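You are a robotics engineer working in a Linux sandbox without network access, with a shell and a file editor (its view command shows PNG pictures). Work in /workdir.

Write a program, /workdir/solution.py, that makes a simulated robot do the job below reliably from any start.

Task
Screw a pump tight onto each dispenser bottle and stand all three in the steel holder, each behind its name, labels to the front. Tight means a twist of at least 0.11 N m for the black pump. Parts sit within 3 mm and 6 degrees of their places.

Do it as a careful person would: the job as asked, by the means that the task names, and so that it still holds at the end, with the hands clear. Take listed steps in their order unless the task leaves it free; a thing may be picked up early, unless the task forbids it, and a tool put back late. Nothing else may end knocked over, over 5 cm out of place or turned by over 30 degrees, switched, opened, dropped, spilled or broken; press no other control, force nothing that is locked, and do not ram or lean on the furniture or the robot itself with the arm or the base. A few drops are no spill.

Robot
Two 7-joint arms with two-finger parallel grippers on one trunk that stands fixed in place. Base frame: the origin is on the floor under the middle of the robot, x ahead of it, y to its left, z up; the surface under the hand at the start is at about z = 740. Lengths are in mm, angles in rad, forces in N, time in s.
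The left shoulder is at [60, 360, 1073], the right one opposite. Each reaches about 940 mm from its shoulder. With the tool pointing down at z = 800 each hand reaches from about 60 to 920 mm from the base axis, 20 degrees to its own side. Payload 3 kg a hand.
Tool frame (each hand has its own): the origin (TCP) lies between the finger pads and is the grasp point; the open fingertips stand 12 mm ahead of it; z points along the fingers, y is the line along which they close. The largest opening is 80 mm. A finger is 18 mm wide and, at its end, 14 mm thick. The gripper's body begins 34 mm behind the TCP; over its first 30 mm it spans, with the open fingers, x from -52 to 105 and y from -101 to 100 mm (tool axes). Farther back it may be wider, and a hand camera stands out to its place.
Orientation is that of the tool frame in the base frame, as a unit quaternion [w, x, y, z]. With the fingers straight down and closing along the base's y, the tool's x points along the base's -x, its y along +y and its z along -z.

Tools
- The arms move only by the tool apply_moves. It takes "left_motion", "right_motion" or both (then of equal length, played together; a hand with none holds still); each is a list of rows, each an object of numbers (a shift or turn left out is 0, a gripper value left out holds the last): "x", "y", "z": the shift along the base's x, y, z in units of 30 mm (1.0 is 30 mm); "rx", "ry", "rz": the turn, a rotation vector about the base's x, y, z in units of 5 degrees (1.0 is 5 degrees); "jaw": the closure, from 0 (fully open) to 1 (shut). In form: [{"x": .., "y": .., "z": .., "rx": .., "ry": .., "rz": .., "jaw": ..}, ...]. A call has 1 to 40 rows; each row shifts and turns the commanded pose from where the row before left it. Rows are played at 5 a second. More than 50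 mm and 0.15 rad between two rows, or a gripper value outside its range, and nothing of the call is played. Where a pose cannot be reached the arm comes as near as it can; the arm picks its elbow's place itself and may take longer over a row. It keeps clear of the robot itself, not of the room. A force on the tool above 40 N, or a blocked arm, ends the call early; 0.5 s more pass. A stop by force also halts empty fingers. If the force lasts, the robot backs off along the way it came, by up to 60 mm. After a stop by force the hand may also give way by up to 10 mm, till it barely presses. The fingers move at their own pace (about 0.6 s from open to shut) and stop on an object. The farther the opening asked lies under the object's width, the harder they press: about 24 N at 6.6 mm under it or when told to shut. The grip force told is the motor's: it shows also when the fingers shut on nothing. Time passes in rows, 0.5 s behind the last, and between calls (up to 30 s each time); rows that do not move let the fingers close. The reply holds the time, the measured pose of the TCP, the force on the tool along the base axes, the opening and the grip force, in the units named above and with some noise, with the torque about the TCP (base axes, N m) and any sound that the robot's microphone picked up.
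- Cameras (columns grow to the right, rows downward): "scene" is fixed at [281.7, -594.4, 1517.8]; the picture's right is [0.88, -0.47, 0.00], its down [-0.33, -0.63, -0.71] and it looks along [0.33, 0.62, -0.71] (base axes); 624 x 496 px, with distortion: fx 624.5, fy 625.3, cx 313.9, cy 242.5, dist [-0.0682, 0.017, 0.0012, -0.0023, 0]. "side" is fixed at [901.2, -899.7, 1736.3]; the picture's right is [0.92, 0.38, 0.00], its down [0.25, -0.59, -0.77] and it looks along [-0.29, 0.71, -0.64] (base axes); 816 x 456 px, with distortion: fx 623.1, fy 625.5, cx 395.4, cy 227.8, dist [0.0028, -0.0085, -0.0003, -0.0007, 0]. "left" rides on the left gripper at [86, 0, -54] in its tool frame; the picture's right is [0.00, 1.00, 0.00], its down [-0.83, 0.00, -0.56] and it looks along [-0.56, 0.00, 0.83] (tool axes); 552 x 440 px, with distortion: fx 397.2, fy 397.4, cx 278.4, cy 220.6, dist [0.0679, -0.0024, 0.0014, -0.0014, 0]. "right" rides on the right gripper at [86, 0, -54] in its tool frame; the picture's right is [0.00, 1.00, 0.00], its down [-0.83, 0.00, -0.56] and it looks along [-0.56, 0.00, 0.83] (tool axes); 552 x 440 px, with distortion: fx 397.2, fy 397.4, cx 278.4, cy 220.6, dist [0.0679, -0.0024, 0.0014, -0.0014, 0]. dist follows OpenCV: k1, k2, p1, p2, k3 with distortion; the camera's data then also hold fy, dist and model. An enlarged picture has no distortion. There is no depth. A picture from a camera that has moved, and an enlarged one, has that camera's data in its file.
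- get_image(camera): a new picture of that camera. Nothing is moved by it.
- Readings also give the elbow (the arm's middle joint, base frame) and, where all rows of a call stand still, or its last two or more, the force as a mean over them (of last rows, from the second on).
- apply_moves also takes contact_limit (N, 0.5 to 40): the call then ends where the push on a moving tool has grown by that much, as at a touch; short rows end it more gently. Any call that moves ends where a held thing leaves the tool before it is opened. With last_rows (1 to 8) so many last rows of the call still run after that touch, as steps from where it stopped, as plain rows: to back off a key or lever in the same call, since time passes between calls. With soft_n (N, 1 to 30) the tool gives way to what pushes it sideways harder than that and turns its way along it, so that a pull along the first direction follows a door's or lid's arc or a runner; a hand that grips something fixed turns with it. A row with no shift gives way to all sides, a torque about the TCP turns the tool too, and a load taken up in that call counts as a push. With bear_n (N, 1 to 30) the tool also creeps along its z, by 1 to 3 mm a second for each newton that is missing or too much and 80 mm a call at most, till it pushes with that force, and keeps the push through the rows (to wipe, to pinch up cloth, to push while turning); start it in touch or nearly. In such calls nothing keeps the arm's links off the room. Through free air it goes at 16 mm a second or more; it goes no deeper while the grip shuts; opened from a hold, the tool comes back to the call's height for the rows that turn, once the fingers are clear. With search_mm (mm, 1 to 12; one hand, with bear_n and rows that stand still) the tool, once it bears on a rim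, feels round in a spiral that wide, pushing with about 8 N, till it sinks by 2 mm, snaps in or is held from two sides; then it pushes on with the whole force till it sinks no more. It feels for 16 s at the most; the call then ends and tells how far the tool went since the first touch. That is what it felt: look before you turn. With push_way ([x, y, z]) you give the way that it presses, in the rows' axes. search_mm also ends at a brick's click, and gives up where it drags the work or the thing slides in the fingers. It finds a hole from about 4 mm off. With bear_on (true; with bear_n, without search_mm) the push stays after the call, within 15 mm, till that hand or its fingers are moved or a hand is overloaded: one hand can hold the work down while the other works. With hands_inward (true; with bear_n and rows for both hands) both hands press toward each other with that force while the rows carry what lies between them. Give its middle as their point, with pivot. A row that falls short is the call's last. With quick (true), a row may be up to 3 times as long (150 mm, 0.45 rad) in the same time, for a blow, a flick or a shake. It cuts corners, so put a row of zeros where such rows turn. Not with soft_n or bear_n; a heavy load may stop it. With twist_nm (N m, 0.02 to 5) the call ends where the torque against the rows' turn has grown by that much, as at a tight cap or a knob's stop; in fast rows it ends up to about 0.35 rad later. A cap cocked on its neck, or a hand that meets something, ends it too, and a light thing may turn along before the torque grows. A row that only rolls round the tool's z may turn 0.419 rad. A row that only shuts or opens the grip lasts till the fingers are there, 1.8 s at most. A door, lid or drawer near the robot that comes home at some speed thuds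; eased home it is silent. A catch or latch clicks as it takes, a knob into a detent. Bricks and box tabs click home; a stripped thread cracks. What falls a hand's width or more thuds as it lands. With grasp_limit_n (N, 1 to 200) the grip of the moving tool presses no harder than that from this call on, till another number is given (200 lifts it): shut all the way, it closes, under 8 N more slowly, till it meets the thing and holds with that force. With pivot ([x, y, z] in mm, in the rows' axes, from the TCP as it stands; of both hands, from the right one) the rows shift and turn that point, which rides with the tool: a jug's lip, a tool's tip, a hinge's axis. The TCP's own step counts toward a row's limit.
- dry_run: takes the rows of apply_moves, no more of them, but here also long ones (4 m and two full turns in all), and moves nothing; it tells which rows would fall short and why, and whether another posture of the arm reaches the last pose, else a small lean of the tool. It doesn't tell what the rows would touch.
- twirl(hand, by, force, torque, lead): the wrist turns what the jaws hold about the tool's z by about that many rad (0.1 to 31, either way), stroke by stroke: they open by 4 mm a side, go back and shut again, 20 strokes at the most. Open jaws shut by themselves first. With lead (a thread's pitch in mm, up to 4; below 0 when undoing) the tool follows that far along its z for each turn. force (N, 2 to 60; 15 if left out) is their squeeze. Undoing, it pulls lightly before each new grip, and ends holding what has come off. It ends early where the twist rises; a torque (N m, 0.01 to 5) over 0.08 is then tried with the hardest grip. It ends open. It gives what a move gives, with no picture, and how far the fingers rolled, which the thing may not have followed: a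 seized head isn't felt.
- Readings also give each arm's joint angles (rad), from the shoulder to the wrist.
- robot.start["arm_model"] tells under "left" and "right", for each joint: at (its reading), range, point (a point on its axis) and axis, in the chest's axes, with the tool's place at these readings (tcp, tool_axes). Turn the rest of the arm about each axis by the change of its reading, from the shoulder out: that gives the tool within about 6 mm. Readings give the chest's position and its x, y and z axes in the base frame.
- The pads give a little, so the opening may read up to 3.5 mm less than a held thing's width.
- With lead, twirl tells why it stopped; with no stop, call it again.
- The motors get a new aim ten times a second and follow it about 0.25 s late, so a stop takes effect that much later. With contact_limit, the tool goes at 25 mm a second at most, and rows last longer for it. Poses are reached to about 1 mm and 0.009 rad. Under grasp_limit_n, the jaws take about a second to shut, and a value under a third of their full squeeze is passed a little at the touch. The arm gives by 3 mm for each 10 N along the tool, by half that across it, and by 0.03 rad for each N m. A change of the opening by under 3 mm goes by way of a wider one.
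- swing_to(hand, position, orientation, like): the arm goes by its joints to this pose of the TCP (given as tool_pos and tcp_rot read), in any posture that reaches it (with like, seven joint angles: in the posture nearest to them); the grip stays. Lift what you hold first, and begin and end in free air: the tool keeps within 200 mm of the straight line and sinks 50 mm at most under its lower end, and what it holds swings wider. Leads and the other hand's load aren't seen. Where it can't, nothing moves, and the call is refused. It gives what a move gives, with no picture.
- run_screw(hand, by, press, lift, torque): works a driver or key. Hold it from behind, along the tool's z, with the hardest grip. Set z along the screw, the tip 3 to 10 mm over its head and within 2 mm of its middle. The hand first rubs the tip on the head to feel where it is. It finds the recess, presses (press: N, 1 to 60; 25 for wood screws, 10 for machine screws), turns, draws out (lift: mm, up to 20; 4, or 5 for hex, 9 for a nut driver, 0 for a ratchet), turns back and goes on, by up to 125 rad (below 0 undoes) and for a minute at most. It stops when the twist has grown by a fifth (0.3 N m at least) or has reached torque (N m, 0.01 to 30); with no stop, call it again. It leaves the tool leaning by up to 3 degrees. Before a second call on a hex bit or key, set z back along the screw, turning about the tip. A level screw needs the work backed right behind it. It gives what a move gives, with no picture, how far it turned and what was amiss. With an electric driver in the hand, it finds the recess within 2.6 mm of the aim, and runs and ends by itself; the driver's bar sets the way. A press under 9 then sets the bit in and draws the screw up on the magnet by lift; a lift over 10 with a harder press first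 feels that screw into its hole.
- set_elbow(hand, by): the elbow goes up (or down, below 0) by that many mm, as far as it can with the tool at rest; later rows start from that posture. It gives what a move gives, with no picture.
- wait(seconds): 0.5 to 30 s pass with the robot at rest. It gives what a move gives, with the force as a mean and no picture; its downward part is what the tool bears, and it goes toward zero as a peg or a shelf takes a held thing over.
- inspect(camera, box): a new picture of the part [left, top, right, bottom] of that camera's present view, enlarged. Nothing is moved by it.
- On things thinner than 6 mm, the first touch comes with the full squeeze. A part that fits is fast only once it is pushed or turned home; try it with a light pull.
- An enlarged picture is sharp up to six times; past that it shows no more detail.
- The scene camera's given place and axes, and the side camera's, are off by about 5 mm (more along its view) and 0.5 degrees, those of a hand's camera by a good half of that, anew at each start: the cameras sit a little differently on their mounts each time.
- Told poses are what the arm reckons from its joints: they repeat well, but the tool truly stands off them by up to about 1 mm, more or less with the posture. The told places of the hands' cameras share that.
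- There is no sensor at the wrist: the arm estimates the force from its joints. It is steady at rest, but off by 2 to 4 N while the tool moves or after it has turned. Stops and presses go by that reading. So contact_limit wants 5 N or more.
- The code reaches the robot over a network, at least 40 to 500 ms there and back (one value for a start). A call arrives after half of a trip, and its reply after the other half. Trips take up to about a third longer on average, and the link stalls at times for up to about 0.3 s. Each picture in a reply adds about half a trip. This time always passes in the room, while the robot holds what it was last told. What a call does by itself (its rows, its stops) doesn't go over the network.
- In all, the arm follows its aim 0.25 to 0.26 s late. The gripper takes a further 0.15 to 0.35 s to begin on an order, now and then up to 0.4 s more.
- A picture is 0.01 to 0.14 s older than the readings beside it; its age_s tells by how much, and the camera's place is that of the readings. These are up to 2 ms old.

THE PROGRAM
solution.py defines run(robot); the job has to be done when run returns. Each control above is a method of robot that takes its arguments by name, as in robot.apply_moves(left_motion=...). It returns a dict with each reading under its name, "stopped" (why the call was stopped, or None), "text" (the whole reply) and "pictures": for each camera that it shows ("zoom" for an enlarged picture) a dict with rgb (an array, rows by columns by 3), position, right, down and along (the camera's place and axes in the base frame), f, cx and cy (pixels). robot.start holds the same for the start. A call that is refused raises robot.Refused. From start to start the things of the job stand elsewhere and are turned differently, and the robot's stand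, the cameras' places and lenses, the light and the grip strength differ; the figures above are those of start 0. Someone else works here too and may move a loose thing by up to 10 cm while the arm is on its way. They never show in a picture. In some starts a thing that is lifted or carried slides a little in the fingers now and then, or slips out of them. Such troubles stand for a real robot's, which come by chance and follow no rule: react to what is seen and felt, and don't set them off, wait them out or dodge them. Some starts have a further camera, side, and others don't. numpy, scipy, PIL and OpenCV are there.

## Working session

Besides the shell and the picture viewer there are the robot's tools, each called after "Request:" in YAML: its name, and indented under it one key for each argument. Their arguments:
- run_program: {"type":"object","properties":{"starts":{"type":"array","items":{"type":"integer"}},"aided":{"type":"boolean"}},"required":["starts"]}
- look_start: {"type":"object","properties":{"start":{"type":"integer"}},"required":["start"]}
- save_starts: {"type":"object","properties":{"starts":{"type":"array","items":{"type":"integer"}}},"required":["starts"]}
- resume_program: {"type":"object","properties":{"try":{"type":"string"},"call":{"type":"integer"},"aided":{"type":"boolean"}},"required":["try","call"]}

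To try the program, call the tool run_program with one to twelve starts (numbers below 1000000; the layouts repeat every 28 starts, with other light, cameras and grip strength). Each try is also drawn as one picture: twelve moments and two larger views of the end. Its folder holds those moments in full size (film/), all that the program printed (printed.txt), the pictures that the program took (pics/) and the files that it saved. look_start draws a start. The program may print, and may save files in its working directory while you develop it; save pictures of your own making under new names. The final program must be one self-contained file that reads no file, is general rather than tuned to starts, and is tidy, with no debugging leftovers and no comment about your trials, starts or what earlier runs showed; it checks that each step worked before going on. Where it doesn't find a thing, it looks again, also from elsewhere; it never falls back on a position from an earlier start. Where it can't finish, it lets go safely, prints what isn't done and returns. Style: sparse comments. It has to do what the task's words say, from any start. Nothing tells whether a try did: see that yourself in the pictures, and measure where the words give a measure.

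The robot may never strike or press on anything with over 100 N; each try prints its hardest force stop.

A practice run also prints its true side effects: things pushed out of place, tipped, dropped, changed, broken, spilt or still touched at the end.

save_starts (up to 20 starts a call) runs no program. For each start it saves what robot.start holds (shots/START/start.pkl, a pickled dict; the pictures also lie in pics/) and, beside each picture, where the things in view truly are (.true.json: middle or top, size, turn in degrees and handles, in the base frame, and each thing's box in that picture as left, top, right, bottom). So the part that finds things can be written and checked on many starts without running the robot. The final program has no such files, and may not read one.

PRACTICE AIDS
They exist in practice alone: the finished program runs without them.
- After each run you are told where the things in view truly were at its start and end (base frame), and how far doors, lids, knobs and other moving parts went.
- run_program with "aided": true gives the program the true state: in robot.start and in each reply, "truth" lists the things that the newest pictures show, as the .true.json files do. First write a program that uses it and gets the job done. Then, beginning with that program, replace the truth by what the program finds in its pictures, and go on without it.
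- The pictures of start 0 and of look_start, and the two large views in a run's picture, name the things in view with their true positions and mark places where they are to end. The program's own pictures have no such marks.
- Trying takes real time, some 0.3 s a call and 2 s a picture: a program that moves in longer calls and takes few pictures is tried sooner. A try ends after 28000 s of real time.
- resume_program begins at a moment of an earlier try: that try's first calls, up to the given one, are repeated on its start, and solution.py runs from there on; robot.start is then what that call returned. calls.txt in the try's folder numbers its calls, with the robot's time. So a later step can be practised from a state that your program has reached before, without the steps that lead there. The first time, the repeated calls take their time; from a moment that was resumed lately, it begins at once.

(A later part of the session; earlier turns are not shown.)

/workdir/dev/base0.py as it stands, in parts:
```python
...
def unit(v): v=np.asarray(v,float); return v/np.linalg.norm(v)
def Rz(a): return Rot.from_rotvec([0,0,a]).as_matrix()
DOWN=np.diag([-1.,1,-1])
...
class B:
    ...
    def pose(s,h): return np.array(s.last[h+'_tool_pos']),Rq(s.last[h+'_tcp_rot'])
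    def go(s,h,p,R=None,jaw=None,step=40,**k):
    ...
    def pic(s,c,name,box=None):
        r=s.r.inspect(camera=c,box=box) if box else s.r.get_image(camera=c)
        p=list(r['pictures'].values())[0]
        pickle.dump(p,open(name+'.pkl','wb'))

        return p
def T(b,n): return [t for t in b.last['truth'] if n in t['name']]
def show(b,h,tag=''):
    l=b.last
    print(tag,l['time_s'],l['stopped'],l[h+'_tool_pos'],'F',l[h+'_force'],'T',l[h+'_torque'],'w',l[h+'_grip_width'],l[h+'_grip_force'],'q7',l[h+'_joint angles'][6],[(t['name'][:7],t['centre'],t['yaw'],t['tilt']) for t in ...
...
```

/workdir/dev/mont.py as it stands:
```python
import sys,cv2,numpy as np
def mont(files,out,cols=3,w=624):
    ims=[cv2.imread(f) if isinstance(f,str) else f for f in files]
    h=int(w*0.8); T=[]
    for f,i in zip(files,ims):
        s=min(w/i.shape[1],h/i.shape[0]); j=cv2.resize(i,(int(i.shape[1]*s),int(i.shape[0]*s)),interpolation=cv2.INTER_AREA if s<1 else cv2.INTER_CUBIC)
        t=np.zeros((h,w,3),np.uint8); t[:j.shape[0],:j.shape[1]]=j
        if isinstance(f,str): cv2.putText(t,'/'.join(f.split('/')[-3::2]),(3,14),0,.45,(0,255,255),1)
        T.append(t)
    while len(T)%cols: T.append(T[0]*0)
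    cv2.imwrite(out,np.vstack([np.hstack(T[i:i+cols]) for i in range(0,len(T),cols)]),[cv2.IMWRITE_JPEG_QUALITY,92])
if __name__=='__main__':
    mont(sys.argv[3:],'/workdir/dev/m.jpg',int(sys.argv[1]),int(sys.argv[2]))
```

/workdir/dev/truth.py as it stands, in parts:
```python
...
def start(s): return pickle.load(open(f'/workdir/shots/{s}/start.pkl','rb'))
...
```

```bash
cd /workdir; grep -v "right go" runs/009_start20/log.txt | sed -e "s/stopped in row[^[]*/STOP /g; s/\.0,/,/g; s/'//g" | cut -c1-215
```

```text
pre 21.5 None [465.7, 237.8, 925.6] F [-0.4, 1.9, -1.6] T [-0.13, 0.01, 0.02] w 30.2 27.0 q7 0.253 [(shampoo, [466, 237, 816.0], 167, 0), (black p, [459, 230, 869.0], -43, 0)] []
peck 25.2 STOP [466.2, 236.9, 898.6] F [0.1, -1.3, -0.1] T [0.12, 0.08, -0.06] w 30.2 27.8 q7 0.264 [(shampoo, [467, 237, 816.0], 167, 0), (black p, [460, 229, 843.0], -43, 0)] ["STOP 
lift? 26.4 None [465.7, 236.7, 908.2] F [0.7, 0.4, -1.6] T [-0.08, 0.08, 0.02] w 30.2 27.2 q7 0.264 [(shampoo, [467, 236, 816.0], 167, 0), (black p, [459, 229, 852.0], -43, 0)] []
peck 28.3 STOP [466.1, 236.5, 898.8] F [-0.2, -1.4, 1.8] T [0.06, 0.14, 0.02] w 30.2 27.8 q7 0.264 [(shampoo, [467, 237, 816.0], 168, 0), (black p, [460, 229, 843.0], -43, 0)] ["STOP 
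turn0 29.7 None [466.3, 237.5, 898.5] F [-0.5, -1.8, 8.2] T [-0.02, -0.05, 0.09] w 30.2 27.3 q7 0.995 [(shampoo, [468, 237, 816.0], 158, 0), (black p, [457, 237, 842.0], -89, 0)] []
turn1 31.3 None [466.4, 237.9, 898.2] F [1.6, 0.1, 9.1] T [0.05, -0.2, -0.04] w 30.2 27.4 q7 1.719 [(shampoo, [468, 237, 816.0], 157, 0), (black p, [460, 244, 842.0], -134, 0)] []
turn00 41.9 None [467.6, 237.7, 898.0] F [1.1, -1.2, 7.5] T [-0.01, 0.23, -0.12] w 30.2 28.4 q7 -0.48 [(shampoo, [468, 237, 816.0], 156, 0), (black p, [468, 248, 841.0], -179, 0)] []
turn01 44.1 None [468.1, 237.7, 897.6] F [-0.7, -2.1, 8.4] T [0.07, 0.09, -0.07] w 30.2 27.9 q7 0.244 [(shampoo, [468, 237, 816.0], 156, 0), (black p, [475, 245, 841.0], 136, 0)] []
turn02 46.3 None [468, 237.4, 897.2] F [-0.5, -2.2, 8.4] T [0.14, -0.08, 0.08] w 30.2 27.9 q7 0.976 [(shampoo, [467, 237, 816.0], 154, 0), (black p, [478, 237, 841.0], 91, 0)] []
turn03 48.5 None [467.7, 237.7, 896.9] F [-0.1, -1.4, 8.1] T [0.07, -0.13, 0.01] w 30.2 27.6 q7 1.698 [(shampoo, [467, 238, 816.0], 152, 0), (black p, [475, 230, 840.0], 46, 0)] []
turn10 58.2 None [467.2, 237.9, 896.8] F [0.7, -1.9, 7.8] T [0.03, 0.33, -0.08] w 30.4 28.5 q7 -0.501 [(shampoo, [468, 238, 816.0], 151, 0), (black p, [468, 227, 840.0], 1, 0)] []
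turn11 60.5 None [467.6, 237.8, 896.4] F [0.9, -0.7, 7.9] T [0.04, 0.13, 0.01] w 30.4 28.0 q7 0.234 [(shampoo, [468, 238, 816.0], 149, 0), (black p, [460, 230, 840.0], -44, 0)] []
turn12 62.6 None [467.2, 237.9, 896.1] F [0.7, -0.8, 8.3] T [0.05, -0.03, 0.0] w 30.4 28.0 q7 0.958 [(shampoo, [468, 238, 816.0], 148, 0), (black p, [457, 237, 839.0], -89, 0)] []
turn13 64.8 None [466.9, 237.8, 895.6] F [-0.1, 0.5, 7.4] T [0.08, 0.07, 0.04] w 30.2 28.0 q7 1.681 [(shampoo, [467, 238, 816.0], 145, 0), (black p, [459, 245, 839.0], -134, 0)] []
turn20 74.6 None [466.8, 239.1, 895.7] F [1, -1.8, 7.8] T [0.03, 0.12, -0.12] w 30.4 28.4 q7 -0.501 [(shampoo, [467, 237, 816.0], 144, 0), (black p, [467, 248, 839.0], -179, 0)] []
turn21 76.8 None [467.3, 238.7, 895.4] F [1.3, 0.1, 9.0] T [0.05, 0.14, -0.06] w 30.4 28.3 q7 0.229 [(shampoo, [467, 237, 816.0], 144, 0), (black p, [475, 245, 838.0], 136, 0)] []
turn22 79.0 None [467.6, 238, 895.0] F [0.5, -0.8, 7.7] T [-0.01, -0.01, -0.04] w 30.4 27.7 q7 0.953 [(shampoo, [467, 237, 816.0], 142, 0), (black p, [478, 238, 838.0], 91, 0)] []
turn23 81.2 None [466.7, 238.4, 895.1] F [-0.8, -2.1, 8.1] T [-0.04, 0.12, 0.0] w 30.4 27.6 q7 1.679 [(shampoo, [466, 238, 816.0], 140, 0), (black p, [474, 231, 838.0], 47, 0)] []
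turn30 91.0 None [466.4, 237.7, 895.5] F [-0.5, -2, 7.3] T [0.09, 0.36, 0.0] w 30.4 28.3 q7 -0.511 [(shampoo, [466, 238, 816.0], 140, 0), (black p, [467, 228, 837.0], 2, 0)] []
turn31 93.2 None [465.5, 238.8, 895.0] F [-1, -0.7, 7.6] T [0.17, 0.18, 0.02] w 30.4 27.8 q7 0.223 [(shampoo, [466, 239, 816.0], 137, 0), (black p, [459, 231, 837.0], -43, 0)] []
turn32 95.3 None [466.4, 238.4, 895.0] F [0.8, 0.3, 6.5] T [0.12, 0.02, 0.11] w 30.4 28.1 q7 0.948 [(shampoo, [468, 238, 816.0], 101, 0), (black p, [457, 238, 837.0], -88, 0)] []
turn33 97.5 None [467, 237.4, 894.8] F [-2.3, 0.4, 7.6] T [-0.22, -0.12, 0.08] w 30.4 27.7 q7 1.672 [(shampoo, [468, 236, 816.0], 57, 0), (black p, [460, 244, 837.0], -133, 0)] []
turn40 107.8 None [467.9, 239.3, 895.1] F [-0.6, -4, 12.4] T [0.14, 0.26, 0.1] w 30.4 27.9 q7 -0.518 [(shampoo, [468, 237, 816.0], 17, 0), (black p, [468, 248, 837.0], -178, 0)] []
turn41 110.0 None [468.1, 239.9, 895.3] F [1.1, -0.6, 16.4] T [0.01, 0.1, 0.06] w 30.4 28.1 q7 0.209 [(shampoo, [467, 238, 816.0], -25, 0), (black p, [475, 246, 837.0], 137, 0)] []
turn42 112.2 None [468.4, 240.1, 895.0] F [0.6, -3.2, 21.9] T [0.2, 0.02, 0.05] w 30.4 27.9 q7 0.937 [(shampoo, [467, 240, 816.0], -67, 0), (black p, [478, 240, 837.0], 92, 0)] []
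turn43 114.3 None [469, 240.6, 890.7] F [-2.3, -1.4, 31.2] T [-0.09, -0.18, 0.16] w 30.9 28.3 q7 1.658 [(shampoo, [468, 241, 816.0], -104, 0), (black p, [477, 234, 836.0], 52, 0)] []
wait 116.1 None [469, 240.6, 890.7] F [-2.5, -1.2, 31.1] T [-0.12, -0.21, 0.07] w 30.9 27.9 q7 1.66 [(shampoo, [468, 241, 816.0], -104, 0), (black p, [477, 234, 836.0], 51, 0)] []
wait 117.9 None [469, 240.7, 890.7] F [-2.6, -1.1, 30.8] T [-0.08, -0.24, 0.06] w 30.9 28.5 q7 1.66 [(shampoo, [468, 241, 816.0], -104, 0), (black p, [477, 234, 836.0], 51, 0)] []
wait 119.6 None [469, 240.7, 890.7] F [-2.6, -1, 30.8] T [-0.06, -0.21, 0.09] w 30.7 28.0 q7 1.66 [(shampoo, [468, 241, 816.0], -104, 0), (black p, [477, 234, 836.0], 51, 0)] []
wait 121.5 None [469.1, 240.7, 890.7] F [-2.5, -1, 30.7] T [-0.05, -0.18, 0.01] w 30.7 27.8 q7 1.66 [(shampoo, [468, 241, 816.0], -104, 0), (black p, [477, 234, 836.0], 51, 0)] []
lift 122.8 None [467.4, 237.6, 899.5] F [-1.4, 0.3, -1.6] T [-0.09, -0.09, 0.02] w 30.7 28.4 q7 1.665 [(shampoo, [466, 237, 825.0], -104, 1), (black p, [475, 230, 845.0], 51, 1)] []
wait 124.6 None [467.6, 237.9, 900.0] F [-1.2, 0.4, -1.3] T [-0.1, -0.07, -0.17] w 30.7 27.9 q7 1.665 [(shampoo, [466, 237, 825.0], -104, 1), (black p, [475, 231, 846.0], 51, 1)] []
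wait 126.4 None [467.6, 237.9, 900.0] F [-0.9, 0.6, -1.2] T [-0.12, -0.1, -0.18] w 30.7 27.7 q7 1.665 [(shampoo, [466, 237, 825.0], -104, 1), (black p, [475, 231, 846.0], 51, 1)] []
wait 128.1 None [467.6, 237.9, 900.0] F [-0.7, 0.6, -1.1] T [-0.14, -0.03, -0.16] w 30.7 28.0 q7 1.665 [(shampoo, [466, 237, 825.0], -104, 1), (black p, [475, 231, 846.0], 51, 1)] []
wait 129.9 None [467.6, 237.8, 900.0] F [-0.6, 0.5, -1.1] T [-0.14, 0.01, -0.13] w 30.7 28.0 q7 1.665 [(shampoo, [466, 237, 825.0], -104, 1), (black p, [475, 231, 846.0], 51, 1)] []
air ccw 132.1 None [467.3, 238, 899.6] F [0, -0.4, -0.9] T [-0.07, 0.03, 0.04] w 30.7 27.7 q7 0.942 [(shampoo, [467, 236, 825.0], -59, 1), (black p, [478, 238, 846.0], 96, 1)] []
air ccw 134.3 None [467.3, 238, 899.9] F [-0.1, -0.8, -2.3] T [0.13, 0.19, 0.04] w 30.7 27.9 q7 0.216 [(shampoo, [468, 236, 825.0], -14, 1), (black p, [474, 245, 846.0], 141, 1)] []
air ccw 136.5 None [467.3, 237.6, 900.4] F [0.8, -1.6, -2.8] T [0.01, 0.21, 0.08] w 30.7 27.8 q7 -0.503 [(shampoo, [469, 236, 826.0], 31, 1), (black p, [467, 247, 846.0], -174, 1)] []
air cw 138.8 None [466.9, 237.9, 899.5] F [0, -0.6, -2.9] T [-0.03, 0.19, 0.02] w 30.7 28.6 q7 0.22 [(shampoo, [468, 236, 825.0], -14, 1), (black p, [474, 245, 846.0], 141, 1)] []
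air cw 141.0 None [466.9, 237.7, 899.7] F [-0.6, -0.1, -1.0] T [-0.03, -0.11, 0.12] w 30.7 27.7 q7 0.951 [(shampoo, [466, 236, 825.0], -59, 1), (black p, [477, 238, 846.0], 96, 1)] []
air cw 143.2 None [467.3, 237.5, 899.9] F [-0.1, 1, 0.0] T [-0.15, 0, -0.07] w 30.7 27.6 q7 1.66 [(shampoo, [466, 237, 825.0], -104, 1), (black p, [475, 231, 846.0], 51, 1)] []
```

```bash
cd /workdir; 
cat dev/base0.py > solution.py; cat >> solution.py <<'E'
def run(robot):
    import sys
    so=sys.stdout; sys.stdout=open('log.txt','w')
    b=B(robot); h='left'
    bot=T(b,'shampoo')[0]; q=np.array(bot['centre'][:2])
    def mv(rows,tag,**k):
        b.last=robot.apply_moves(left_motion=rows,**k); 
        if tag: show(b,h,tag)
    b.go('right',[450,-400,1100])
    b.go(h,[*q,960],Rz(1.3)@DOWN,jaw=.4)
    b.pic(h,'a',[200,150,360,278])
    b.go(h,[*q,887],step=15); mv([{'jaw':1}],'g')
    out=[]
    for F in (10,22,0):
        if F==0: mv([{'z':.3}]*2,'')
        else: mv([{}]*8,'',bear_n=F)
        for sg in (-1,1):
            v=[]
            for i in range(18):
                mv([{'rz':sg*1.}]*2,f'F{F} {sg}',**({'bear_n':F} if F else {})); v.append([b.last['left_torque'][2],b.last['left_force'][2]])
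            out.append((F,sg,np.mean(v,0).round(3),np.std(v,0).round(3)))
    sys.stdout.close(); sys.stdout=so
    for o in out: print(*o)
E
```

```text
(no output)
```

Request:
run_program:
  starts: [20,1,3]
  aided: true

```text
start 20: the program ran to its end; ended at 144 s after 116 calls; force stops 0; side effects: pd bottle0 is still touched; picture: runs/010_start20/film.png
truly, at the start (base frame, mm): steel bottle holder middle [535.0, -2.0, 762.0], turned -21.0 degrees; shampoo dispenser bottle middle [466.0, 237.0, 816.0], turned 167.0 degrees; conditioner dispenser bottle middle [694.0, 399.0, 816.0], turned 52.0 degrees; shower gel dispenser bottle middle [471.0, 389.0, 816.0], turned 55.0 degrees; black pump middle [547.0, -152.0, 834.0], turned -85.0 degrees; black pump middle [542.0, -212.0, 834.0], turned -110.0 degrees; black pump middle [536.0, -281.0, 834.0], turned -90.0 degrees; white draining rack middle [552.0, -216.0, 807.0], turned -95.0 degrees; leaflet middle [870.0, 121.0, 873.0], turned -82.0 degrees
truly, at the end (base frame, mm): steel bottle holder middle [535.0, -2.0, 762.0], turned -21.0 degrees; shampoo dispenser bottle middle [466.0, 235.0, 816.0], turned 159.0 degrees; conditioner dispenser bottle middle [694.0, 399.0, 816.0], turned 52.0 degrees; shower gel dispenser bottle middle [471.0, 389.0, 816.0], turned 55.0 degrees; black pump middle [547.0, -152.0, 834.0], turned -85.0 degrees; black pump middle [542.0, -212.0, 834.0], turned -110.0 degrees; black pump middle [536.0, -281.0, 834.0], turned -90.0 degrees; white draining rack middle [552.0, -216.0, 807.0], turned -95.0 degrees; leaflet middle [870.0, 121.0, 873.0], turned -82.0 degrees
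10 -1 [-0.013 10.283] [0.095 1.352]
10 1 [-0.081  9.722] [0.096 1.212]
22 -1 [ 0.042 22.144] [0.103 1.307]
22 1 [-0.216 22.328] [0.101 1.235]
0 -1 [-0.098 -2.439] [0.107 0.689]
0 1 [-0.083  0.217] [0.117 2.894]

start 1: the program ran to its end; ended at 135 s after 116 calls; force stops 0; side effects: pd bottle0 is still touched; picture: runs/010_start1/film.png
truly, at the start (base frame, mm): steel bottle holder middle [643.0, 67.0, 762.0], turned 50.0 degrees; shampoo dispenser bottle middle [545.0, 232.0, 816.0], turned 4.0 degrees; conditioner dispenser bottle middle [575.0, 418.0, 816.0], turned -168.0 degrees; shower gel dispenser bottle middle [430.0, 384.0, 816.0], turned -119.0 degrees; black pump middle [396.0, -111.0, 834.0], turned -77.0 degrees; black pump middle [400.0, -171.0, 834.0], turned -102.0 degrees; black pump middle [403.0, -240.0, 834.0], turned -82.0 degrees; white draining rack middle [411.0, -173.0, 807.0], turned -87.0 degrees; leaflet middle [899.0, 114.0, 873.0], turned -87.0 degrees
truly, at the end (base frame, mm): steel bottle holder middle [643.0, 67.0, 762.0], turned 50.0 degrees; shampoo dispenser bottle middle [545.0, 232.0, 820.0], turned 14.0 degrees; conditioner dispenser bottle middle [575.0, 418.0, 816.0], turned -168.0 degrees; shower gel dispenser bottle middle [430.0, 384.0, 816.0], turned -119.0 degrees; black pump middle [396.0, -111.0, 834.0], turned -77.0 degrees; black pump middle [400.0, -171.0, 834.0], turned -102.0 degrees; black pump middle [403.0, -240.0, 834.0], turned -82.0 degrees; leaflet middle [899.0, 114.0, 873.0], turned -87.0 degrees; white draining rack middle [411.0, -173.0, 807.0], turned -87.0 degrees
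10 -1 [ 0.058 10.572] [0.086 1.005]
10 1 [3.000e-03 9.989e+00] [0.158 1.329]
22 -1 [ 0.168 22.278] [0.111 1.597]
22 1 [-0.037 22.283] [0.098 1.282]
0 -1 [ 0.046 -2.8  ] [0.095 0.765]
0 1 [ 0.037 -2.567] [0.07  1.048]

start 3: the program ran to its end; ended at 160 s after 116 calls; force stops 0; side effects: pd bottle0 is still touched; picture: runs/010_start3/film.png
truly, at the start (base frame, mm): steel bottle holder middle [543.0, 137.0, 762.0], turned 135.0 degrees; shampoo dispenser bottle middle [651.0, 300.0, 816.0], turned -14.0 degrees; conditioner dispenser bottle middle [719.0, 458.0, 816.0], turned -61.0 degrees; shower gel dispenser bottle middle [460.0, 417.0, 816.0], turned -96.0 degrees; black pump middle [543.0, -58.0, 834.0], turned -90.0 degrees; black pump middle [532.0, -117.0, 834.0], turned -115.0 degrees; black pump middle [532.0, -288.0, 752.0], turned -87.0 degrees; white draining rack middle [542.0, -122.0, 807.0], turned -100.0 degrees; leaflet middle [892.0, 168.0, 873.0], turned -93.0 degrees
truly, at the end (base frame, mm): steel bottle holder middle [543.0, 137.0, 762.0], turned 135.0 degrees; shampoo dispenser bottle middle [652.0, 300.0, 824.0], turned -16.0 degrees; conditioner dispenser bottle middle [719.0, 458.0, 816.0], turned -61.0 degrees; shower gel dispenser bottle middle [460.0, 417.0, 816.0], turned -96.0 degrees; black pump middle [543.0, -58.0, 834.0], turned -90.0 degrees; black pump middle [532.0, -117.0, 834.0], turned -115.0 degrees; black pump middle [532.0, -288.0, 752.0], turned -87.0 degrees; leaflet middle [892.0, 168.0, 873.0], turned -93.0 degrees; white draining rack middle [542.0, -122.0, 807.0], turned -100.0 degrees
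10 -1 [-0.178 10.1  ] [0.163 1.082]
10 1 [-0.245  9.722] [0.15  1.256]
22 -1 [-0.087 21.933] [0.18  1.021]
22 1 [-0.317 22.606] [0.186 0.806]
0 -1 [-0.198 -2.9  ] [0.197 0.673]
0 1 [-0.188 -2.672] [0.198 0.533]
```

```bash
cd /workdir; 
cat dev/base0.py > solution.py; cat >> solution.py <<'E'
def run(robot):
    import sys
    so=sys.stdout; sys.stdout=open('log.txt','w')
    b=B(robot); h='left'
    b.go('right',[300,-500,1100])
    c=robot.start['pictures']['side']; p=np.array([560,150,1050.])
    v=unit(p-c['position']); z=unit(np.array([0,0,-1.])-v*(-v[2]))
    def shot(n):
        P,R=b.pose(h); q=P-R[:,2]*110-c['position']; u=c['cx']+c['f']*(q@c['right'])/(q@c['along']); w=c['cy']+c['f']*(q@c['down'])/(q@c['along'])
        pic=b.pic('side',n,[int(u-150),int(w-85),int(u+150),int(w+85)]); pickle.dump((pic,P,R),open(n+'.pkl','wb'))
    R=np.c_[np.cross(v,z),v,z]
    b.go(h,p,R); shot('y')
    b.go(h,p,R@Rz(np.pi/2),jaw=.45); shot('x')
    sys.stdout.close(); sys.stdout=so
E
cat > dev/hand.py <<'E'
import pickle,sys,numpy as np,cv2
out=[]
for n,k in (('y',0),('x',1)):
    pic,P,R=pickle.load(open(f'{sys.argv[1]}/{n}.pkl','rb'))
    a,z=np.meshgrid(np.arange(-160,160,.4),np.arange(-300,30,.4))
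    X=P+a[...,None]*R[:,k]+z[...,None]*R[:,2]-pic['position']
    u=pic['cx']+pic['f']*(X@pic['right'])/(X@pic['along']); v=pic['cy']+pic['f']*(X@pic['down'])/(X@pic['along'])
    im=cv2.remap(np.ascontiguousarray(pic['rgb'][:,:,::-1]),u.astype('f4'),v.astype('f4'),cv2.INTER_CUBIC)
    o=im.copy()
    for g in range(-160,160,20): x=int((g+160)/.4); cv2.line(o,(x,0),(x,900),(0,255,255),1); cv2.putText(im,str(g),(x,12),0,.35,(0,0,255))
    for g in range(-300,30,20): x=int((g+300)/.4); cv2.line(o,(0,x),(900,x),(0,255,255),1); cv2.putText(im,str(g),(0,x),0,.4,(0,0,255))
    out.append(cv2.addWeighted(im,.75,o,.25,0))
cv2.imwrite('/workdir/dev/m.jpg',np.hstack(out))
E
```

```text
(no output)
```

Request:
run_program:
  starts: [0]
  aided: true

```text
start 0: the program ran to its end; ended at 8 s after 5 calls; force stops 0; side effects: none; picture: runs/011_start0/film.png
truly, at the start (base frame, mm): steel bottle holder middle [665.0, 154.0, 762.0], turned 143.0 degrees; shampoo dispenser bottle middle [471.0, 206.0, 816.0], turned -35.0 degrees; conditioner dispenser bottle middle [644.0, 314.0, 816.0], turned -80.0 degrees; shower gel dispenser bottle middle [457.0, 358.0, 816.0], turned -55.0 degrees; black pump middle [588.0, -18.0, 752.0], turned 61.0 degrees; black pump middle [623.0, -246.0, 834.0], turned -130.0 degrees; black pump middle [594.0, -308.0, 834.0], turned -110.0 degrees; white draining rack middle [632.0, -253.0, 807.0], turned -115.0 degrees
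truly, at the end (base frame, mm): steel bottle holder middle [665.0, 154.0, 762.0], turned 143.0 degrees; shampoo dispenser bottle middle [471.0, 206.0, 816.0], turned -35.0 degrees; conditioner dispenser bottle middle [644.0, 314.0, 816.0], turned -80.0 degrees; shower gel dispenser bottle middle [457.0, 358.0, 816.0], turned -55.0 degrees; black pump middle [588.0, -18.0, 752.0], turned 61.0 degrees; black pump middle [623.0, -246.0, 834.0], turned -130.0 degrees; black pump middle [594.0, -308.0, 834.0], turned -110.0 degrees
```

```bash
cd /workdir; python3 dev/hand.py runs/011_start0
```

```text
(no output)
```

View /workdir/dev/m.jpg

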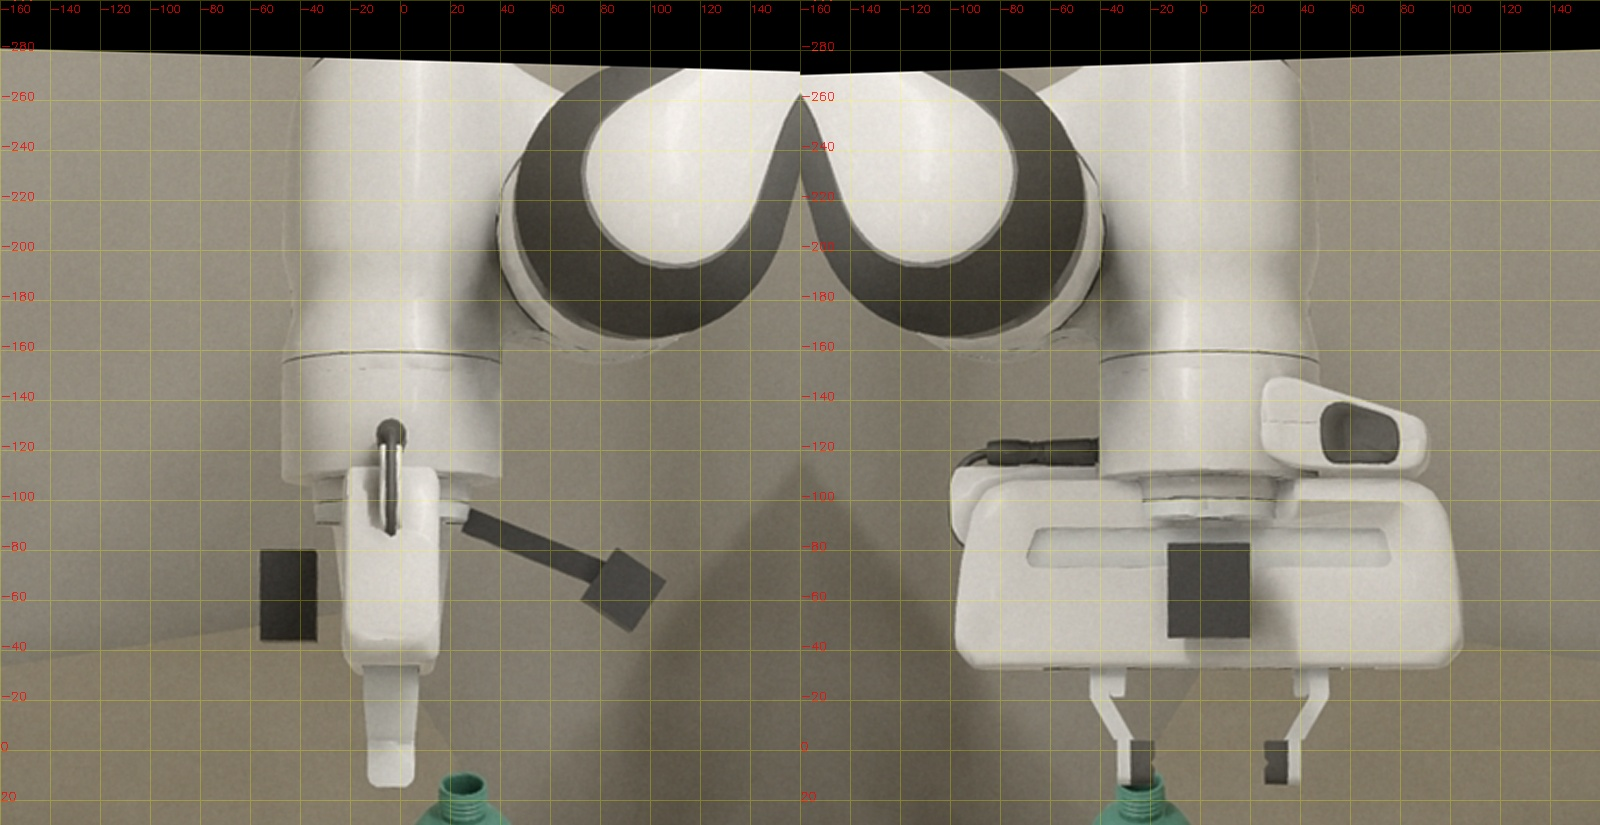

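```bash
cd /workdir; cat > dev/p1_core.py <<'E'
"""Screws a pump onto each of three dispenser bottles and stands them in their holder.

Lengths are in mm and angles in rad; a pose is a 4 x 4 matrix in the base frame.
"""
import itertools

import cv2
import numpy as np
from scipy import ndimage, sparse
from scipy.sparse.csgraph import dijkstra
from scipy.spatial.transform import Rotation

TABLE = 740.0
DEG = np.pi / 180
X, Y, Z = np.eye(3)


class Trouble(Exception):
    """A step did not work; the job goes on from a fresh look."""


# ---------------------------------------------------------------- poses

def unit(v):
    v = np.asarray(v, float)
    return v / np.maximum(np.linalg.norm(v, axis=-1, keepdims=True), 1e-9)


def wrap(angle):
    return (angle + np.pi) % (2 * np.pi) - np.pi


def bearing(v):
    return np.arctan2(v[1], v[0])


def heading(angle):
    return np.array([np.cos(angle), np.sin(angle), 0.0])


def pose(place=(0, 0, 0), axes=np.eye(3)):
    result = np.eye(4)
    result[:3, :3], result[:3, 3] = axes, place
    return result


def shift(x=0.0, y=0.0, z=0.0):
    return pose((x, y, z))


def turn(vector):
    return pose(axes=cv2.Rodrigues(np.asarray(vector, float))[0])


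def upright(xy, z, yaw=0.0):
    return shift(xy[0], xy[1], z) @ turn(yaw * Z)


def inverse(t):
    return pose(-t[:3, :3].T @ t[:3, 3], t[:3, :3].T)


def apply(t, points):
    return np.asarray(points, float) @ t[:3, :3].T + t[:3, 3]


def at_height(t, z):
    return shift(z=z - t[2, 3]) @ t


def difference(a, b):
    """The shift and the rotation vector that lead from pose a to pose b."""
    return b[:3, 3] - a[:3, 3], Rotation.from_matrix(b[:3, :3] @ a[:3, :3].T).as_rotvec()


def nudged(t, step, spin):
    return pose(t[:3, 3] + step, turn(spin)[:3, :3] @ t[:3, :3])


def apart(a, b):
    return float(np.linalg.norm(a[:2, 3] - b[:2, 3]))


DOWN = turn(np.pi * Y)


# ---------------------------------------------------------------- arms

def box_points(xs, ys, zs, spacing=1e9):
    """Points on the surface of a box; by default its corners."""
    lines = [np.linspace(a, b, int((b - a) / spacing) + 2) for a, b in (xs, ys, zs)]
    grid = np.array(list(itertools.product(*lines)))
    return grid[((grid == grid.min(0)) | (grid == grid.max(0))).any(1)]


HAND_BODY = np.vstack([
    box_points((-20, 20), (-101, 101), (-110, -34), 18),
    box_points((-52, -30), (-16, 16), (-82, -46), 18),
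    box_points((76, 110), (-13, 13), (-83, -49), 18),
    box_points((25, 76), (-6, 6), (-95, -70), 18),
])


def finger_points(opening):
    inner = opening / 2
    one = np.vstack([box_points((-9, 9), (inner, inner + 14), (-6, 12)),
                     box_points((-11, 11), (inner + 12, inner + 26), (-34, -22))])
    return np.vstack([one, one * (1, -1, 1)])


class Arm:
    """Kinematics and outline of one arm, for many postures at a time."""

    def __init__(self, model, chest, side):
        self.home = np.array(model["at"])
        self.axes = unit(model["axis"]) @ chest[:3, :3].T
        self.points = apply(chest, model["point"])
        self.low, self.high = np.array(model["range"]).T
        tool_axes = Rotation.from_matrix(np.array(model["tool_axes"]).T).as_matrix()
        self.tool = chest @ pose(model["tcp"], tool_axes)
        self.shoulder, elbow, wrist = self.points[0], self.points[3], self.points[4]
        along = self.axes[4] * np.sign(self.axes[4] @ (wrist - elbow))
        inward = -side * self.axes[5] * np.sign(self.axes[5][1])
        behind = [apply(self.tool, (0, 0, -z)) for z in (130, 165, 207, 240)]
        self.balls = [(3, elbow, 80), (3, wrist - 290 * along, 62), (4, wrist - 220 * along, 58),
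                      (4, wrist - 160 * along + 40 * inward, 52), (4, wrist - 100 * along + 75 * inward, 45),
                      (4, wrist - 50 * along + 85 * inward, 45), (4, wrist + 80 * inward, 56), (4, wrist, 58),
                      (5, (wrist + behind[2]) / 2, 54), (5, behind[0], 45), (5, behind[1], 45),
                      (5, behind[2], 47), (5, behind[3], 47),
                      (6, apply(self.tool, (0, 68, -130)), 28), (6, apply(self.tool, (0, -68, -130)), 28)]

    def links(self, q):
        frames, total = [], np.eye(4)
        for axis, point, angle in zip(self.axes, self.points, (q - self.home).T):
            cross = np.cross(np.eye(3), axis)
            step = np.tile(np.eye(4), (len(q), 1, 1))
            step[:, :3, :3] += (np.sin(angle)[:, None, None] * cross
                                + (1 - np.cos(angle))[:, None, None] * (cross @ cross))
            step[:, :3, 3] = point - step[:, :3, :3] @ point
            total = total @ step
            frames.append(total)
        return frames

    def solve(self, goals, seeds, rounds=30):
        """Postures for the goals, and how far each stays from a joint's end (below 0: not reached)."""
        goals = np.asarray(goals).reshape(-1, 4, 4)
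        q = np.broadcast_to(seeds, (len(goals), 7)).copy()
        miss = np.ones(len(goals))
        for _ in range(rounds):
            live = np.flatnonzero(miss > 5e-4)
            if not len(live):
                break
            frames = self.links(q[live])
            tool = frames[-1] @ self.tool
            spin = Rotation.from_matrix(goals[live, :3, :3] @ tool[:, :3, :3].transpose(0, 2, 1)).as_rotvec()
            error = np.hstack([(goals[live, :3, 3] - tool[:, :3, 3]) / 400, spin])
            miss[live] = np.linalg.norm(error, axis=1)
            jacobian = np.empty((len(live), 6, 7))
            for j, frame in enumerate(frames):
                axis = frame[:, :3, :3] @ self.axes[j]
                lever = tool[:, :3, 3] - frame[:, :3, :3] @ self.points[j] - frame[:, :3, 3]
                jacobian[:, :3, j], jacobian[:, 3:, j] = np.cross(axis, lever) / 400, axis
            back = jacobian.transpose(0, 2, 1)
            step = (back @ np.linalg.solve(jacobian @ back + 1e-3 * np.eye(6), error[..., None]))[..., 0]
            step *= np.minimum(1, 0.3 / np.maximum(np.abs(step).max(1, keepdims=True), 1e-9))
            q[live] = np.clip(q[live] + step, self.low, self.high)
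        # The elbow is stretched at 0.47 rad, well before its stop.
        slack = np.minimum(np.minimum(q - self.low, self.high - q).min(1), (q[:, 3] - 0.47) / 2.5)
        return q, np.where(miss < 3e-3, slack, -1.0)

    def natural(self, goals):
        """Like solve, beginning with the elbow up and the wrist unwound."""
        goals = np.asarray(goals).reshape(-1, 4, 4)
        out = goals[:, :3, 3] - 200 * goals[:, :3, 2] - self.shoulder
        seeds = np.tile([0, 0.2, 0, 2.0, 0, 0.95, 0], (len(goals), 1))
        seeds[:, 0] = np.arctan2(out[:, 1], out[:, 0]) * np.sign(self.axes[0][2])
        middle = (self.low[6] + self.high[6]) / 2
        seeds[:, 6] = middle
        relative = (self.links(seeds)[-1] @ self.tool)[:, :3, :3].transpose(0, 2, 1) @ goals[:, :3, :3]
        roll = np.arctan2(relative[:, 1, 0] - relative[:, 0, 1], relative[:, 0, 0] + relative[:, 1, 1])
        seeds[:, 6] = np.clip(middle + roll * self.roll_sign, self.low[6], self.high[6])
        return self.solve(goals, seeds)

    @property
    def roll_sign(self):
        return np.sign(self.axes[6] @ self.tool[:3, 2])

    def outline(self, q, opening):
        """Centres (postures, points, 3) and radii of balls that cover forearm and hand."""
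        frames = self.links(np.atleast_2d(q))
        tool = frames[-1] @ self.tool
        hand = np.vstack([HAND_BODY, finger_points(opening)])
        centres = [frames[j][:, None, :3, :3] @ c + frames[j][:, None, :3, 3] for j, c, _ in self.balls]
        centres.append(hand @ tool[:, :3, :3].transpose(0, 2, 1) + tool[:, None, :3, 3])
        return np.concatenate(centres, 1), np.r_[[r for _, _, r in self.balls], np.zeros(len(hand))]


class Hand:
    """Moves one hand and takes its pictures."""

    def __init__(self, robot, name, readings):
        self.robot, self.name, self.readings = robot, name, readings
        self.side = 1 if name == "left" else -1
        chest = pose(readings["chest position"], np.array(readings["chest axes"]).T)
        self.arm = Arm(readings["arm_model"][name], chest, self.side)
        self.aim = self.pose
        self.mount = np.eye(4)

    def read(self, key):
        return np.array(self.readings[f"{self.name}_{key}"], float)

    @property
    def pose(self):
        return pose(self.read("tool_pos"), Rotation.from_quat(np.roll(self.read("tcp_rot"), -1)).as_matrix())

    @property
    def joints(self):
        return self.read("joint angles")

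    @property
    def opening(self):
        return float(self.read("grip_width"))

    def play(self, rows, **options):
        """Plays the rows and returns why they were stopped, or None."""
        for first in range(0, len(rows), 40):
            reply = self.robot.apply_moves(**{f"{self.name}_motion": rows[first:first + 40]}, **options)
            self.readings.update(reply)
            if reply["stopped"]:
                return reply["stopped"]
        return None

    @staticmethod
    def row(step, spin):
        return dict(zip(("x", "y", "z", "rx", "ry", "rz"), map(float, np.r_[step / 30, spin / (5 * DEG)])))

    def go(self, *goals, speed=200, **options):
        """Moves through the goals in straight lines and returns why it was stopped, or None."""
        rows = []
        for goal in goals:
            step, spin = difference(self.aim, goal)
            count = int(max(np.linalg.norm(step) / (0.2 * speed), np.linalg.norm(spin) / 0.145)) + 1
            rows += [self.row(step / count, spin / count)] * count
            self.aim = goal
        stopped = self.play(rows, **options)
        step, spin = difference(self.aim, self.pose)
        if stopped or np.linalg.norm(step) > 6 or np.linalg.norm(spin) > 3 * DEG:
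            self.aim = self.pose
            return stopped or "it fell short"
        return None

    def move(self, *goals, **options):
        stopped = self.go(*goals, **options)
        if stopped:
            raise Trouble(f"the {self.name} hand did not get through: {stopped}")

    def settle(self, goal, within=0.3):
        """Trims the aim until the measured place is the goal's."""
        for _ in range(4):
            step, spin = difference(self.pose, goal)
            if np.linalg.norm(step[:2]) < within and abs(step[2]) < 1:
                break
            self.move(nudged(self.aim, 0.7 * step, 0.5 * spin))

    def swing(self, goal, like):
        quaternion = np.roll(Rotation.from_matrix(goal[:3, :3]).as_quat(), 1)
        reply = self.robot.swing_to(hand=self.name, position=goal[:3, 3].tolist(),
                                    orientation=quaternion.tolist(), like=like.tolist())
        self.readings.update(reply)
        self.aim = self.pose
        if reply["stopped"]:
            raise Trouble(f"the {self.name} arm did not get through: {reply['stopped']}")

    def open(self, width=80):
        self.play([{"jaw": 1 - width / 80}])

    def shut(self, force=200):
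        self.play([{"jaw": 1.0}], grasp_limit_n=force)
        return self.opening

E
cat > dev/dbg.py <<'E'

import sys as _sys, pickle as _pickle
def T(rd,n): return [t for t in rd['truth'] if n in t['name']]
def show(h,tag=''):
    l=h.readings
    print(tag,l['time_s'],'STOP' if l['stopped'] else '',l[h.name+'_tool_pos'],'F',l[h.name+'_force'],'Tz',l['right_torque'][2],l['left_torque'][2],'w',h.opening,l[h.name+'_grip_force'],'q7',h.joints[6],[(t['name'][:5],*map(int,t['centre']),int(t['yaw']),t['tilt']) for t in l['truth'] if np.hypot(*(np.array(t['centre'])-h.pose[:3,3])[:2])<45],[x[:150] for x in l['text'].split('\n') if not x.startswith(('left','right','chest','time_s'))])
def axis_of(t):
    a=np.radians(t['yaw']-90); return np.array(t['centre'][:2])-11*np.array([np.cos(a),np.sin(a)]),a
def run(robot):
    so=_sys.stdout; _sys.stdout=open('log.txt','w',buffering=1)
    np.set_printoptions(precision=2,suppress=True,linewidth=200)
    try:
        rd=dict(robot.start)
        if 'arm_model' not in rd: rd['arm_model']=ARM_MODEL
        exp(robot,rd,Hand(robot,'left',rd),Hand(robot,'right',rd))
    except Exception:
        import traceback; traceback.print_exc(file=_sys.stdout)
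    _sys.stdout=so
E
python3 - <<'E'
import pickle
d=pickle.load(open('/workdir/shots/0/start.pkl','rb'))
open('/workdir/dev/dbg.py','a').write('ARM_MODEL='+repr(d['arm_model'])+'\n')
exec(open('/workdir/dev/p1_core.py').read())
np.set_printoptions(precision=2,suppress=True,linewidth=200)
L=Hand(None,'left',d);R=Hand(None,'right',d)
print((R.arm.links(np.array([[0.618, 0.771, 0.471, 1.435, -0.377, 1.023, -1.037]]))[-1]@R.arm.tool)[0])
def side(xy,az,z=798):
    zz=heading(az); return pose((*xy,z),np.c_[Z,np.cross(zz,Z),zz])@shift(z=-3.5)
import time
for xy in [(400,100),(456,198),(600,200),(450,300),(380,0),(650,100)]:
    az=np.arange(-150,-10,20)*DEG
    t=time.time();q,s=L.arm.natural([side(xy,a) for a in az]);t=time.time()-t
    c,r=L.arm.outline(q,80)
    print(xy,round(t,3),s,(c[...,2]-r)[:,:14].min(1)-740)
    if xy==(456,198): print(q)
E
```

```text
[[  0.59  -0.8   -0.   466.17]
 [ -0.8   -0.59   0.   237.63]
 [ -0.    -0.    -1.   908.25]
 [  0.     0.     0.     1.  ]]
(400, 100) 0.023 [ 0.55  0.64  0.73  0.57  0.41 -1.   -1.  ] [ 10.99  11.    11.    11.    11.01 -31.97  11.  ]
(456, 198) 0.022 [ 0.48  0.57  0.66  0.7   0.53  0.37 -1.  ] [10.99 10.99 11.   11.   11.01 11.01 21.89]
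[[-0.06  0.99  0.13  1.66  0.58  1.93  0.36]
 [-0.2   0.89  0.17  1.9   0.79  1.73  0.35]
 [-0.3   0.8   0.2   2.13  1.04  1.56  0.26]
 [-0.36  0.73  0.22  2.33  1.36  1.45  0.12]
 [-0.32  0.67  0.18  2.51  1.75  1.47 -0.05]
 [-0.17  0.64  0.11  2.67  2.19  1.61 -0.18]
 [-0.54  1.09  0.34  3.04 -0.55 -0.58 -3.65]]
(600, 200) 0.023 [-1.    0.3   0.46  0.57  0.66  0.72 -1.  ] [ 12.11  10.99  10.99  10.99  11.    11.   -27.74]
(450, 300) 0.022 [ 0.48  0.56  0.64  0.73  0.57  0.4  -1.  ] [11.   10.99 11.   11.   11.   11.01 49.68]
(380, 0) 0.023 [ 0.53  0.63  0.72  0.6  -1.   -1.    0.34] [10.99 10.99 11.   11.   28.27 21.41 11.  ]
(650, 100) 0.026 [-1.    0.13  0.37  0.5   0.58 -1.   -1.  ] [ 37.95  10.98  10.99  10.99  11.   -65.2  -39.73]
```

```bash
cd /workdir; cat > dev/e.py <<'E'
def side(xy,az,z=799):
    zz=heading(az); return pose((*xy,z),np.c_[Z,np.cross(zz,Z),zz])@shift(z=-3.5)
def exp(robot,rd,L,R):
    bot=T(rd,'shampoo')[0]; pump=max(T(rd,'pump'),key=lambda t:t['centre'][1])
    p,a=axis_of(pump); q=np.array(bot['centre'][:2]); lab=(bot['yaw']-90)*DEG
    G=side(q,-100*DEG); U=at_height(G,1040)
    qq,s=L.arm.natural(G); qu,s2=L.arm.solve(U,qq); print(qq,s,qu,s2)
    L.swing(U,qu[0]); show(L,'swing'); print(L.joints)
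    L.move(at_height(G,830),speed=120); L.move(G,speed=60); show(L,'down'); print(L.joints)
    L.shut(); show(L,'shut')
    P=upright(p,891,a)@turn(np.pi*X)
    R.open(46); R.move(at_height(P,960)); R.move(P,speed=80); R.settle(P); R.shut(); show(R,'grip')
    R.move(at_height(P,1045),speed=100)
    P=upright(q,1045,a+2.7)@turn(np.pi*X); print(R.arm.natural(P))
    R.move(P); print(R.joints); robot.get_image(camera='right')
    R.move(at_height(P,915),speed=100); show(R,'above'); R.settle(at_height(P,913)); show(R,'settled')
    robot.get_image(camera='right'); robot.get_image(camera='left'); rd.update(robot.get_image(camera='side'))
    R.go(at_height(P,892),speed=12,contact_limit=5); show(R,'peck')
    if R.pose[2,3]>904:
        R.play([{}]*2,bear_n=8,search_mm=3); R.aim=R.pose; show(R,'search')
    z=R.pose[2,3]-1
    for i in range(1,7):
        R.move(at_height(P,z-3.2*i/8)@turn(Z*i*np.pi/4)); show(R,f'turn{i}')
E
cat dev/p1_core.py dev/dbg.py dev/e.py > solution.py
```

```text
(no output)
```

Request:
run_program:
  starts: [10]
  aided: true

```text
start 10: the program ran to its end; ended at 38 s after 25 calls; force stops 0; side effects: pd bottle0 is still touched; pd pump0 is still touched; pd bottle1 is still touched; picture: runs/012_start10/film.png
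truly, at the start (base frame, mm): steel bottle holder middle [421.0, 33.0, 762.0], turned -140.0 degrees; shampoo dispenser bottle middle [456.0, 198.0, 816.0], turned 52.0 degrees; conditioner dispenser bottle middle [607.0, 384.0, 816.0], turned -155.0 degrees; shower gel dispenser bottle middle [302.0, 431.0, 816.0], turned -18.0 degrees; black pump middle [384.0, -175.0, 834.0], turned -70.0 degrees; black pump middle [394.0, -235.0, 834.0], turned -95.0 degrees; black pump middle [406.0, -302.0, 834.0], turned -75.0 degrees; white draining rack middle [405.0, -236.0, 807.0], turned -80.0 degrees; leaflet middle [769.0, 90.0, 873.0], turned -89.0 degrees
truly, at the end (base frame, mm): steel bottle holder middle [421.0, 33.0, 762.0], turned -140.0 degrees; shampoo dispenser bottle middle [455.0, 199.0, 816.0], turned 53.0 degrees; conditioner dispenser bottle middle [613.0, 383.0, 816.0], turned -156.0 degrees; shower gel dispenser bottle middle [302.0, 431.0, 816.0], turned -18.0 degrees; black pump middle [456.0, 210.0, 843.0], turned 175.0 degrees; black pump middle [394.0, -235.0, 834.0], turned -95.0 degrees; black pump middle [406.0, -302.0, 834.0], turned -75.0 degrees; leaflet middle [769.0, 90.0, 873.0], turned -89.0 degrees; white draining rack middle [405.0, -236.0, 807.0], turned -80.0 degrees
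```

```bash
cd /workdir; cat runs/012_start10/log.txt | cut -c1-330; tail -1 runs/012_start10/calls.txt; cd runs/012_start10; python3 ../../dev/mont.py 3 552 $(ls pics/*.png | tail -4) film/1[01]*
```

```text
[[-0.34  0.76  0.22  2.24  1.19  1.49  0.2 ]] [0.71] [[-0.42  0.07  0.28  2.47  1.3   1.73  0.58]] [0.56]
swing 2.5  [457.3, 201.2, 1040.3] F [-4.6, -0.3, -3.7] Tz -0.17 0.27 w 80.0 0.0 q7 0.588 [('shamp', 456, 198, 816, 52, 0)] []
[-0.31  0.07  0.18  2.47  1.3   1.74  0.59]
down 6.1  [455.3, 201.0, 798.2] F [-2.6, -0.5, 0.3] Tz -0.21 0.1 w 80.0 0.2 q7 0.197 [('shamp', 456, 198, 816, 52, 0)] []
[-0.34  0.76  0.22  2.24  1.2   1.49  0.2 ]
shut 8.0  [455.7, 201.1, 798.3] F [-2.3, -0.7, -0.5] Tz -0.18 0.04 w 51.0 42.4 q7 0.199 [('shamp', 455, 198, 816, 52, 0)] []
grip 15.7  [394.5, -172.1, 890.7] F [-2.6, 0.1, 0.8] Tz -0.09 0.02 w 30.2 41.7 q7 0.11 [('black', 384, -176, 835, -70, 0)] []
(array([[ 0.95,  0.44,  0.  ,  1.52, -0.  ,  1.18, -2.1 ]]), array([0.42]))
[ 0.63  0.47  0.4   1.53 -0.19  1.18 -1.98]
above 24.4  [454.7, 197.3, 914.6] F [-4.3, -2.6, 1.9] Tz 0.0 -0.03 w 30.2 42.0 q7 -1.934 [('shamp', 455, 198, 816, 52, 0), ('black', 465, 196, 858, 84, 0)] []
settled 25.1  [455.9, 198.1, 913.2] F [-4.5, -4.5, 3.0] Tz 0.03 -0.02 w 30.2 41.6 q7 -1.943 [('shamp', 455, 198, 816, 52, 0), ('black', 466, 197, 857, 85, 0)] []
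peck 27.3 STOP [455.2, 197.5, 903.8] F [2.6, 4.1, 0.0] Tz -0.09 0.02 w 30.2 41.5 q7 -1.937 [('shamp', 455, 198, 816, 52, 0), ('black', 466, 197, 847, 85, 0)] ["stopped in row 6 (right hand): the force on the tool changed by as much as was asked; the commanded pose now lies on the row's line, as far along as t"]
turn1 29.0  [455.1, 198.2, 902.3] F [1.5, 1.0, -1.7] Tz -0.04 0.02 w 30.2 41.5 q7 -1.204 [('shamp', 455, 198, 816, 52, 0), ('black', 462, 190, 846, 40, 1)] []
turn2 30.8  [455.6, 198.1, 901.8] F [-0.7, 3.4, -1.2] Tz -0.27 0.05 w 30.2 42.2 q7 -0.475 [('shamp', 455, 198, 816, 52, 0), ('black', 455, 187, 845, -5, 0)] ['the left forearm leant on something, up to 5 N']
turn3 32.7  [455.3, 198.2, 902.2] F [2.8, 4.7, -1.2] Tz -0.12 -0.02 w 30.2 41.9 q7 0.243 [('shamp', 455, 198, 816, 52, 0), ('black', 447, 191, 846, -50, 0)] ['the left forearm leant on something, up to 5 N']
turn4 34.5  [455.5, 198.1, 901.0] F [3.7, 5.8, -0.4] Tz -0.1 0.09 w 30.2 42.3 q7 0.963 [('shamp', 455, 198, 816, 52, 0), ('black', 445, 199, 845, -95, 0)] ['the left forearm leant on something, up to 4 N']
turn5 36.2  [455.2, 197.9, 898.9] F [1.3, 6.9, -2.9] Tz -0.12 0.03 w 30.2 41.8 q7 1.696 [('shamp', 455, 198, 816, 52, 0), ('black', 448, 206, 843, -140, 0)] []
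turn6 38.0  [454.7, 199.2, 898.9] F [2.0, 7.1, -6.2] Tz -0.07 0.14 w 30.2 41.7 q7 2.072 [('shamp', 455, 199, 816, 53, 0), ('black', 456, 210, 843, 175, 0)] []
25 38.0 s apply_moves
```

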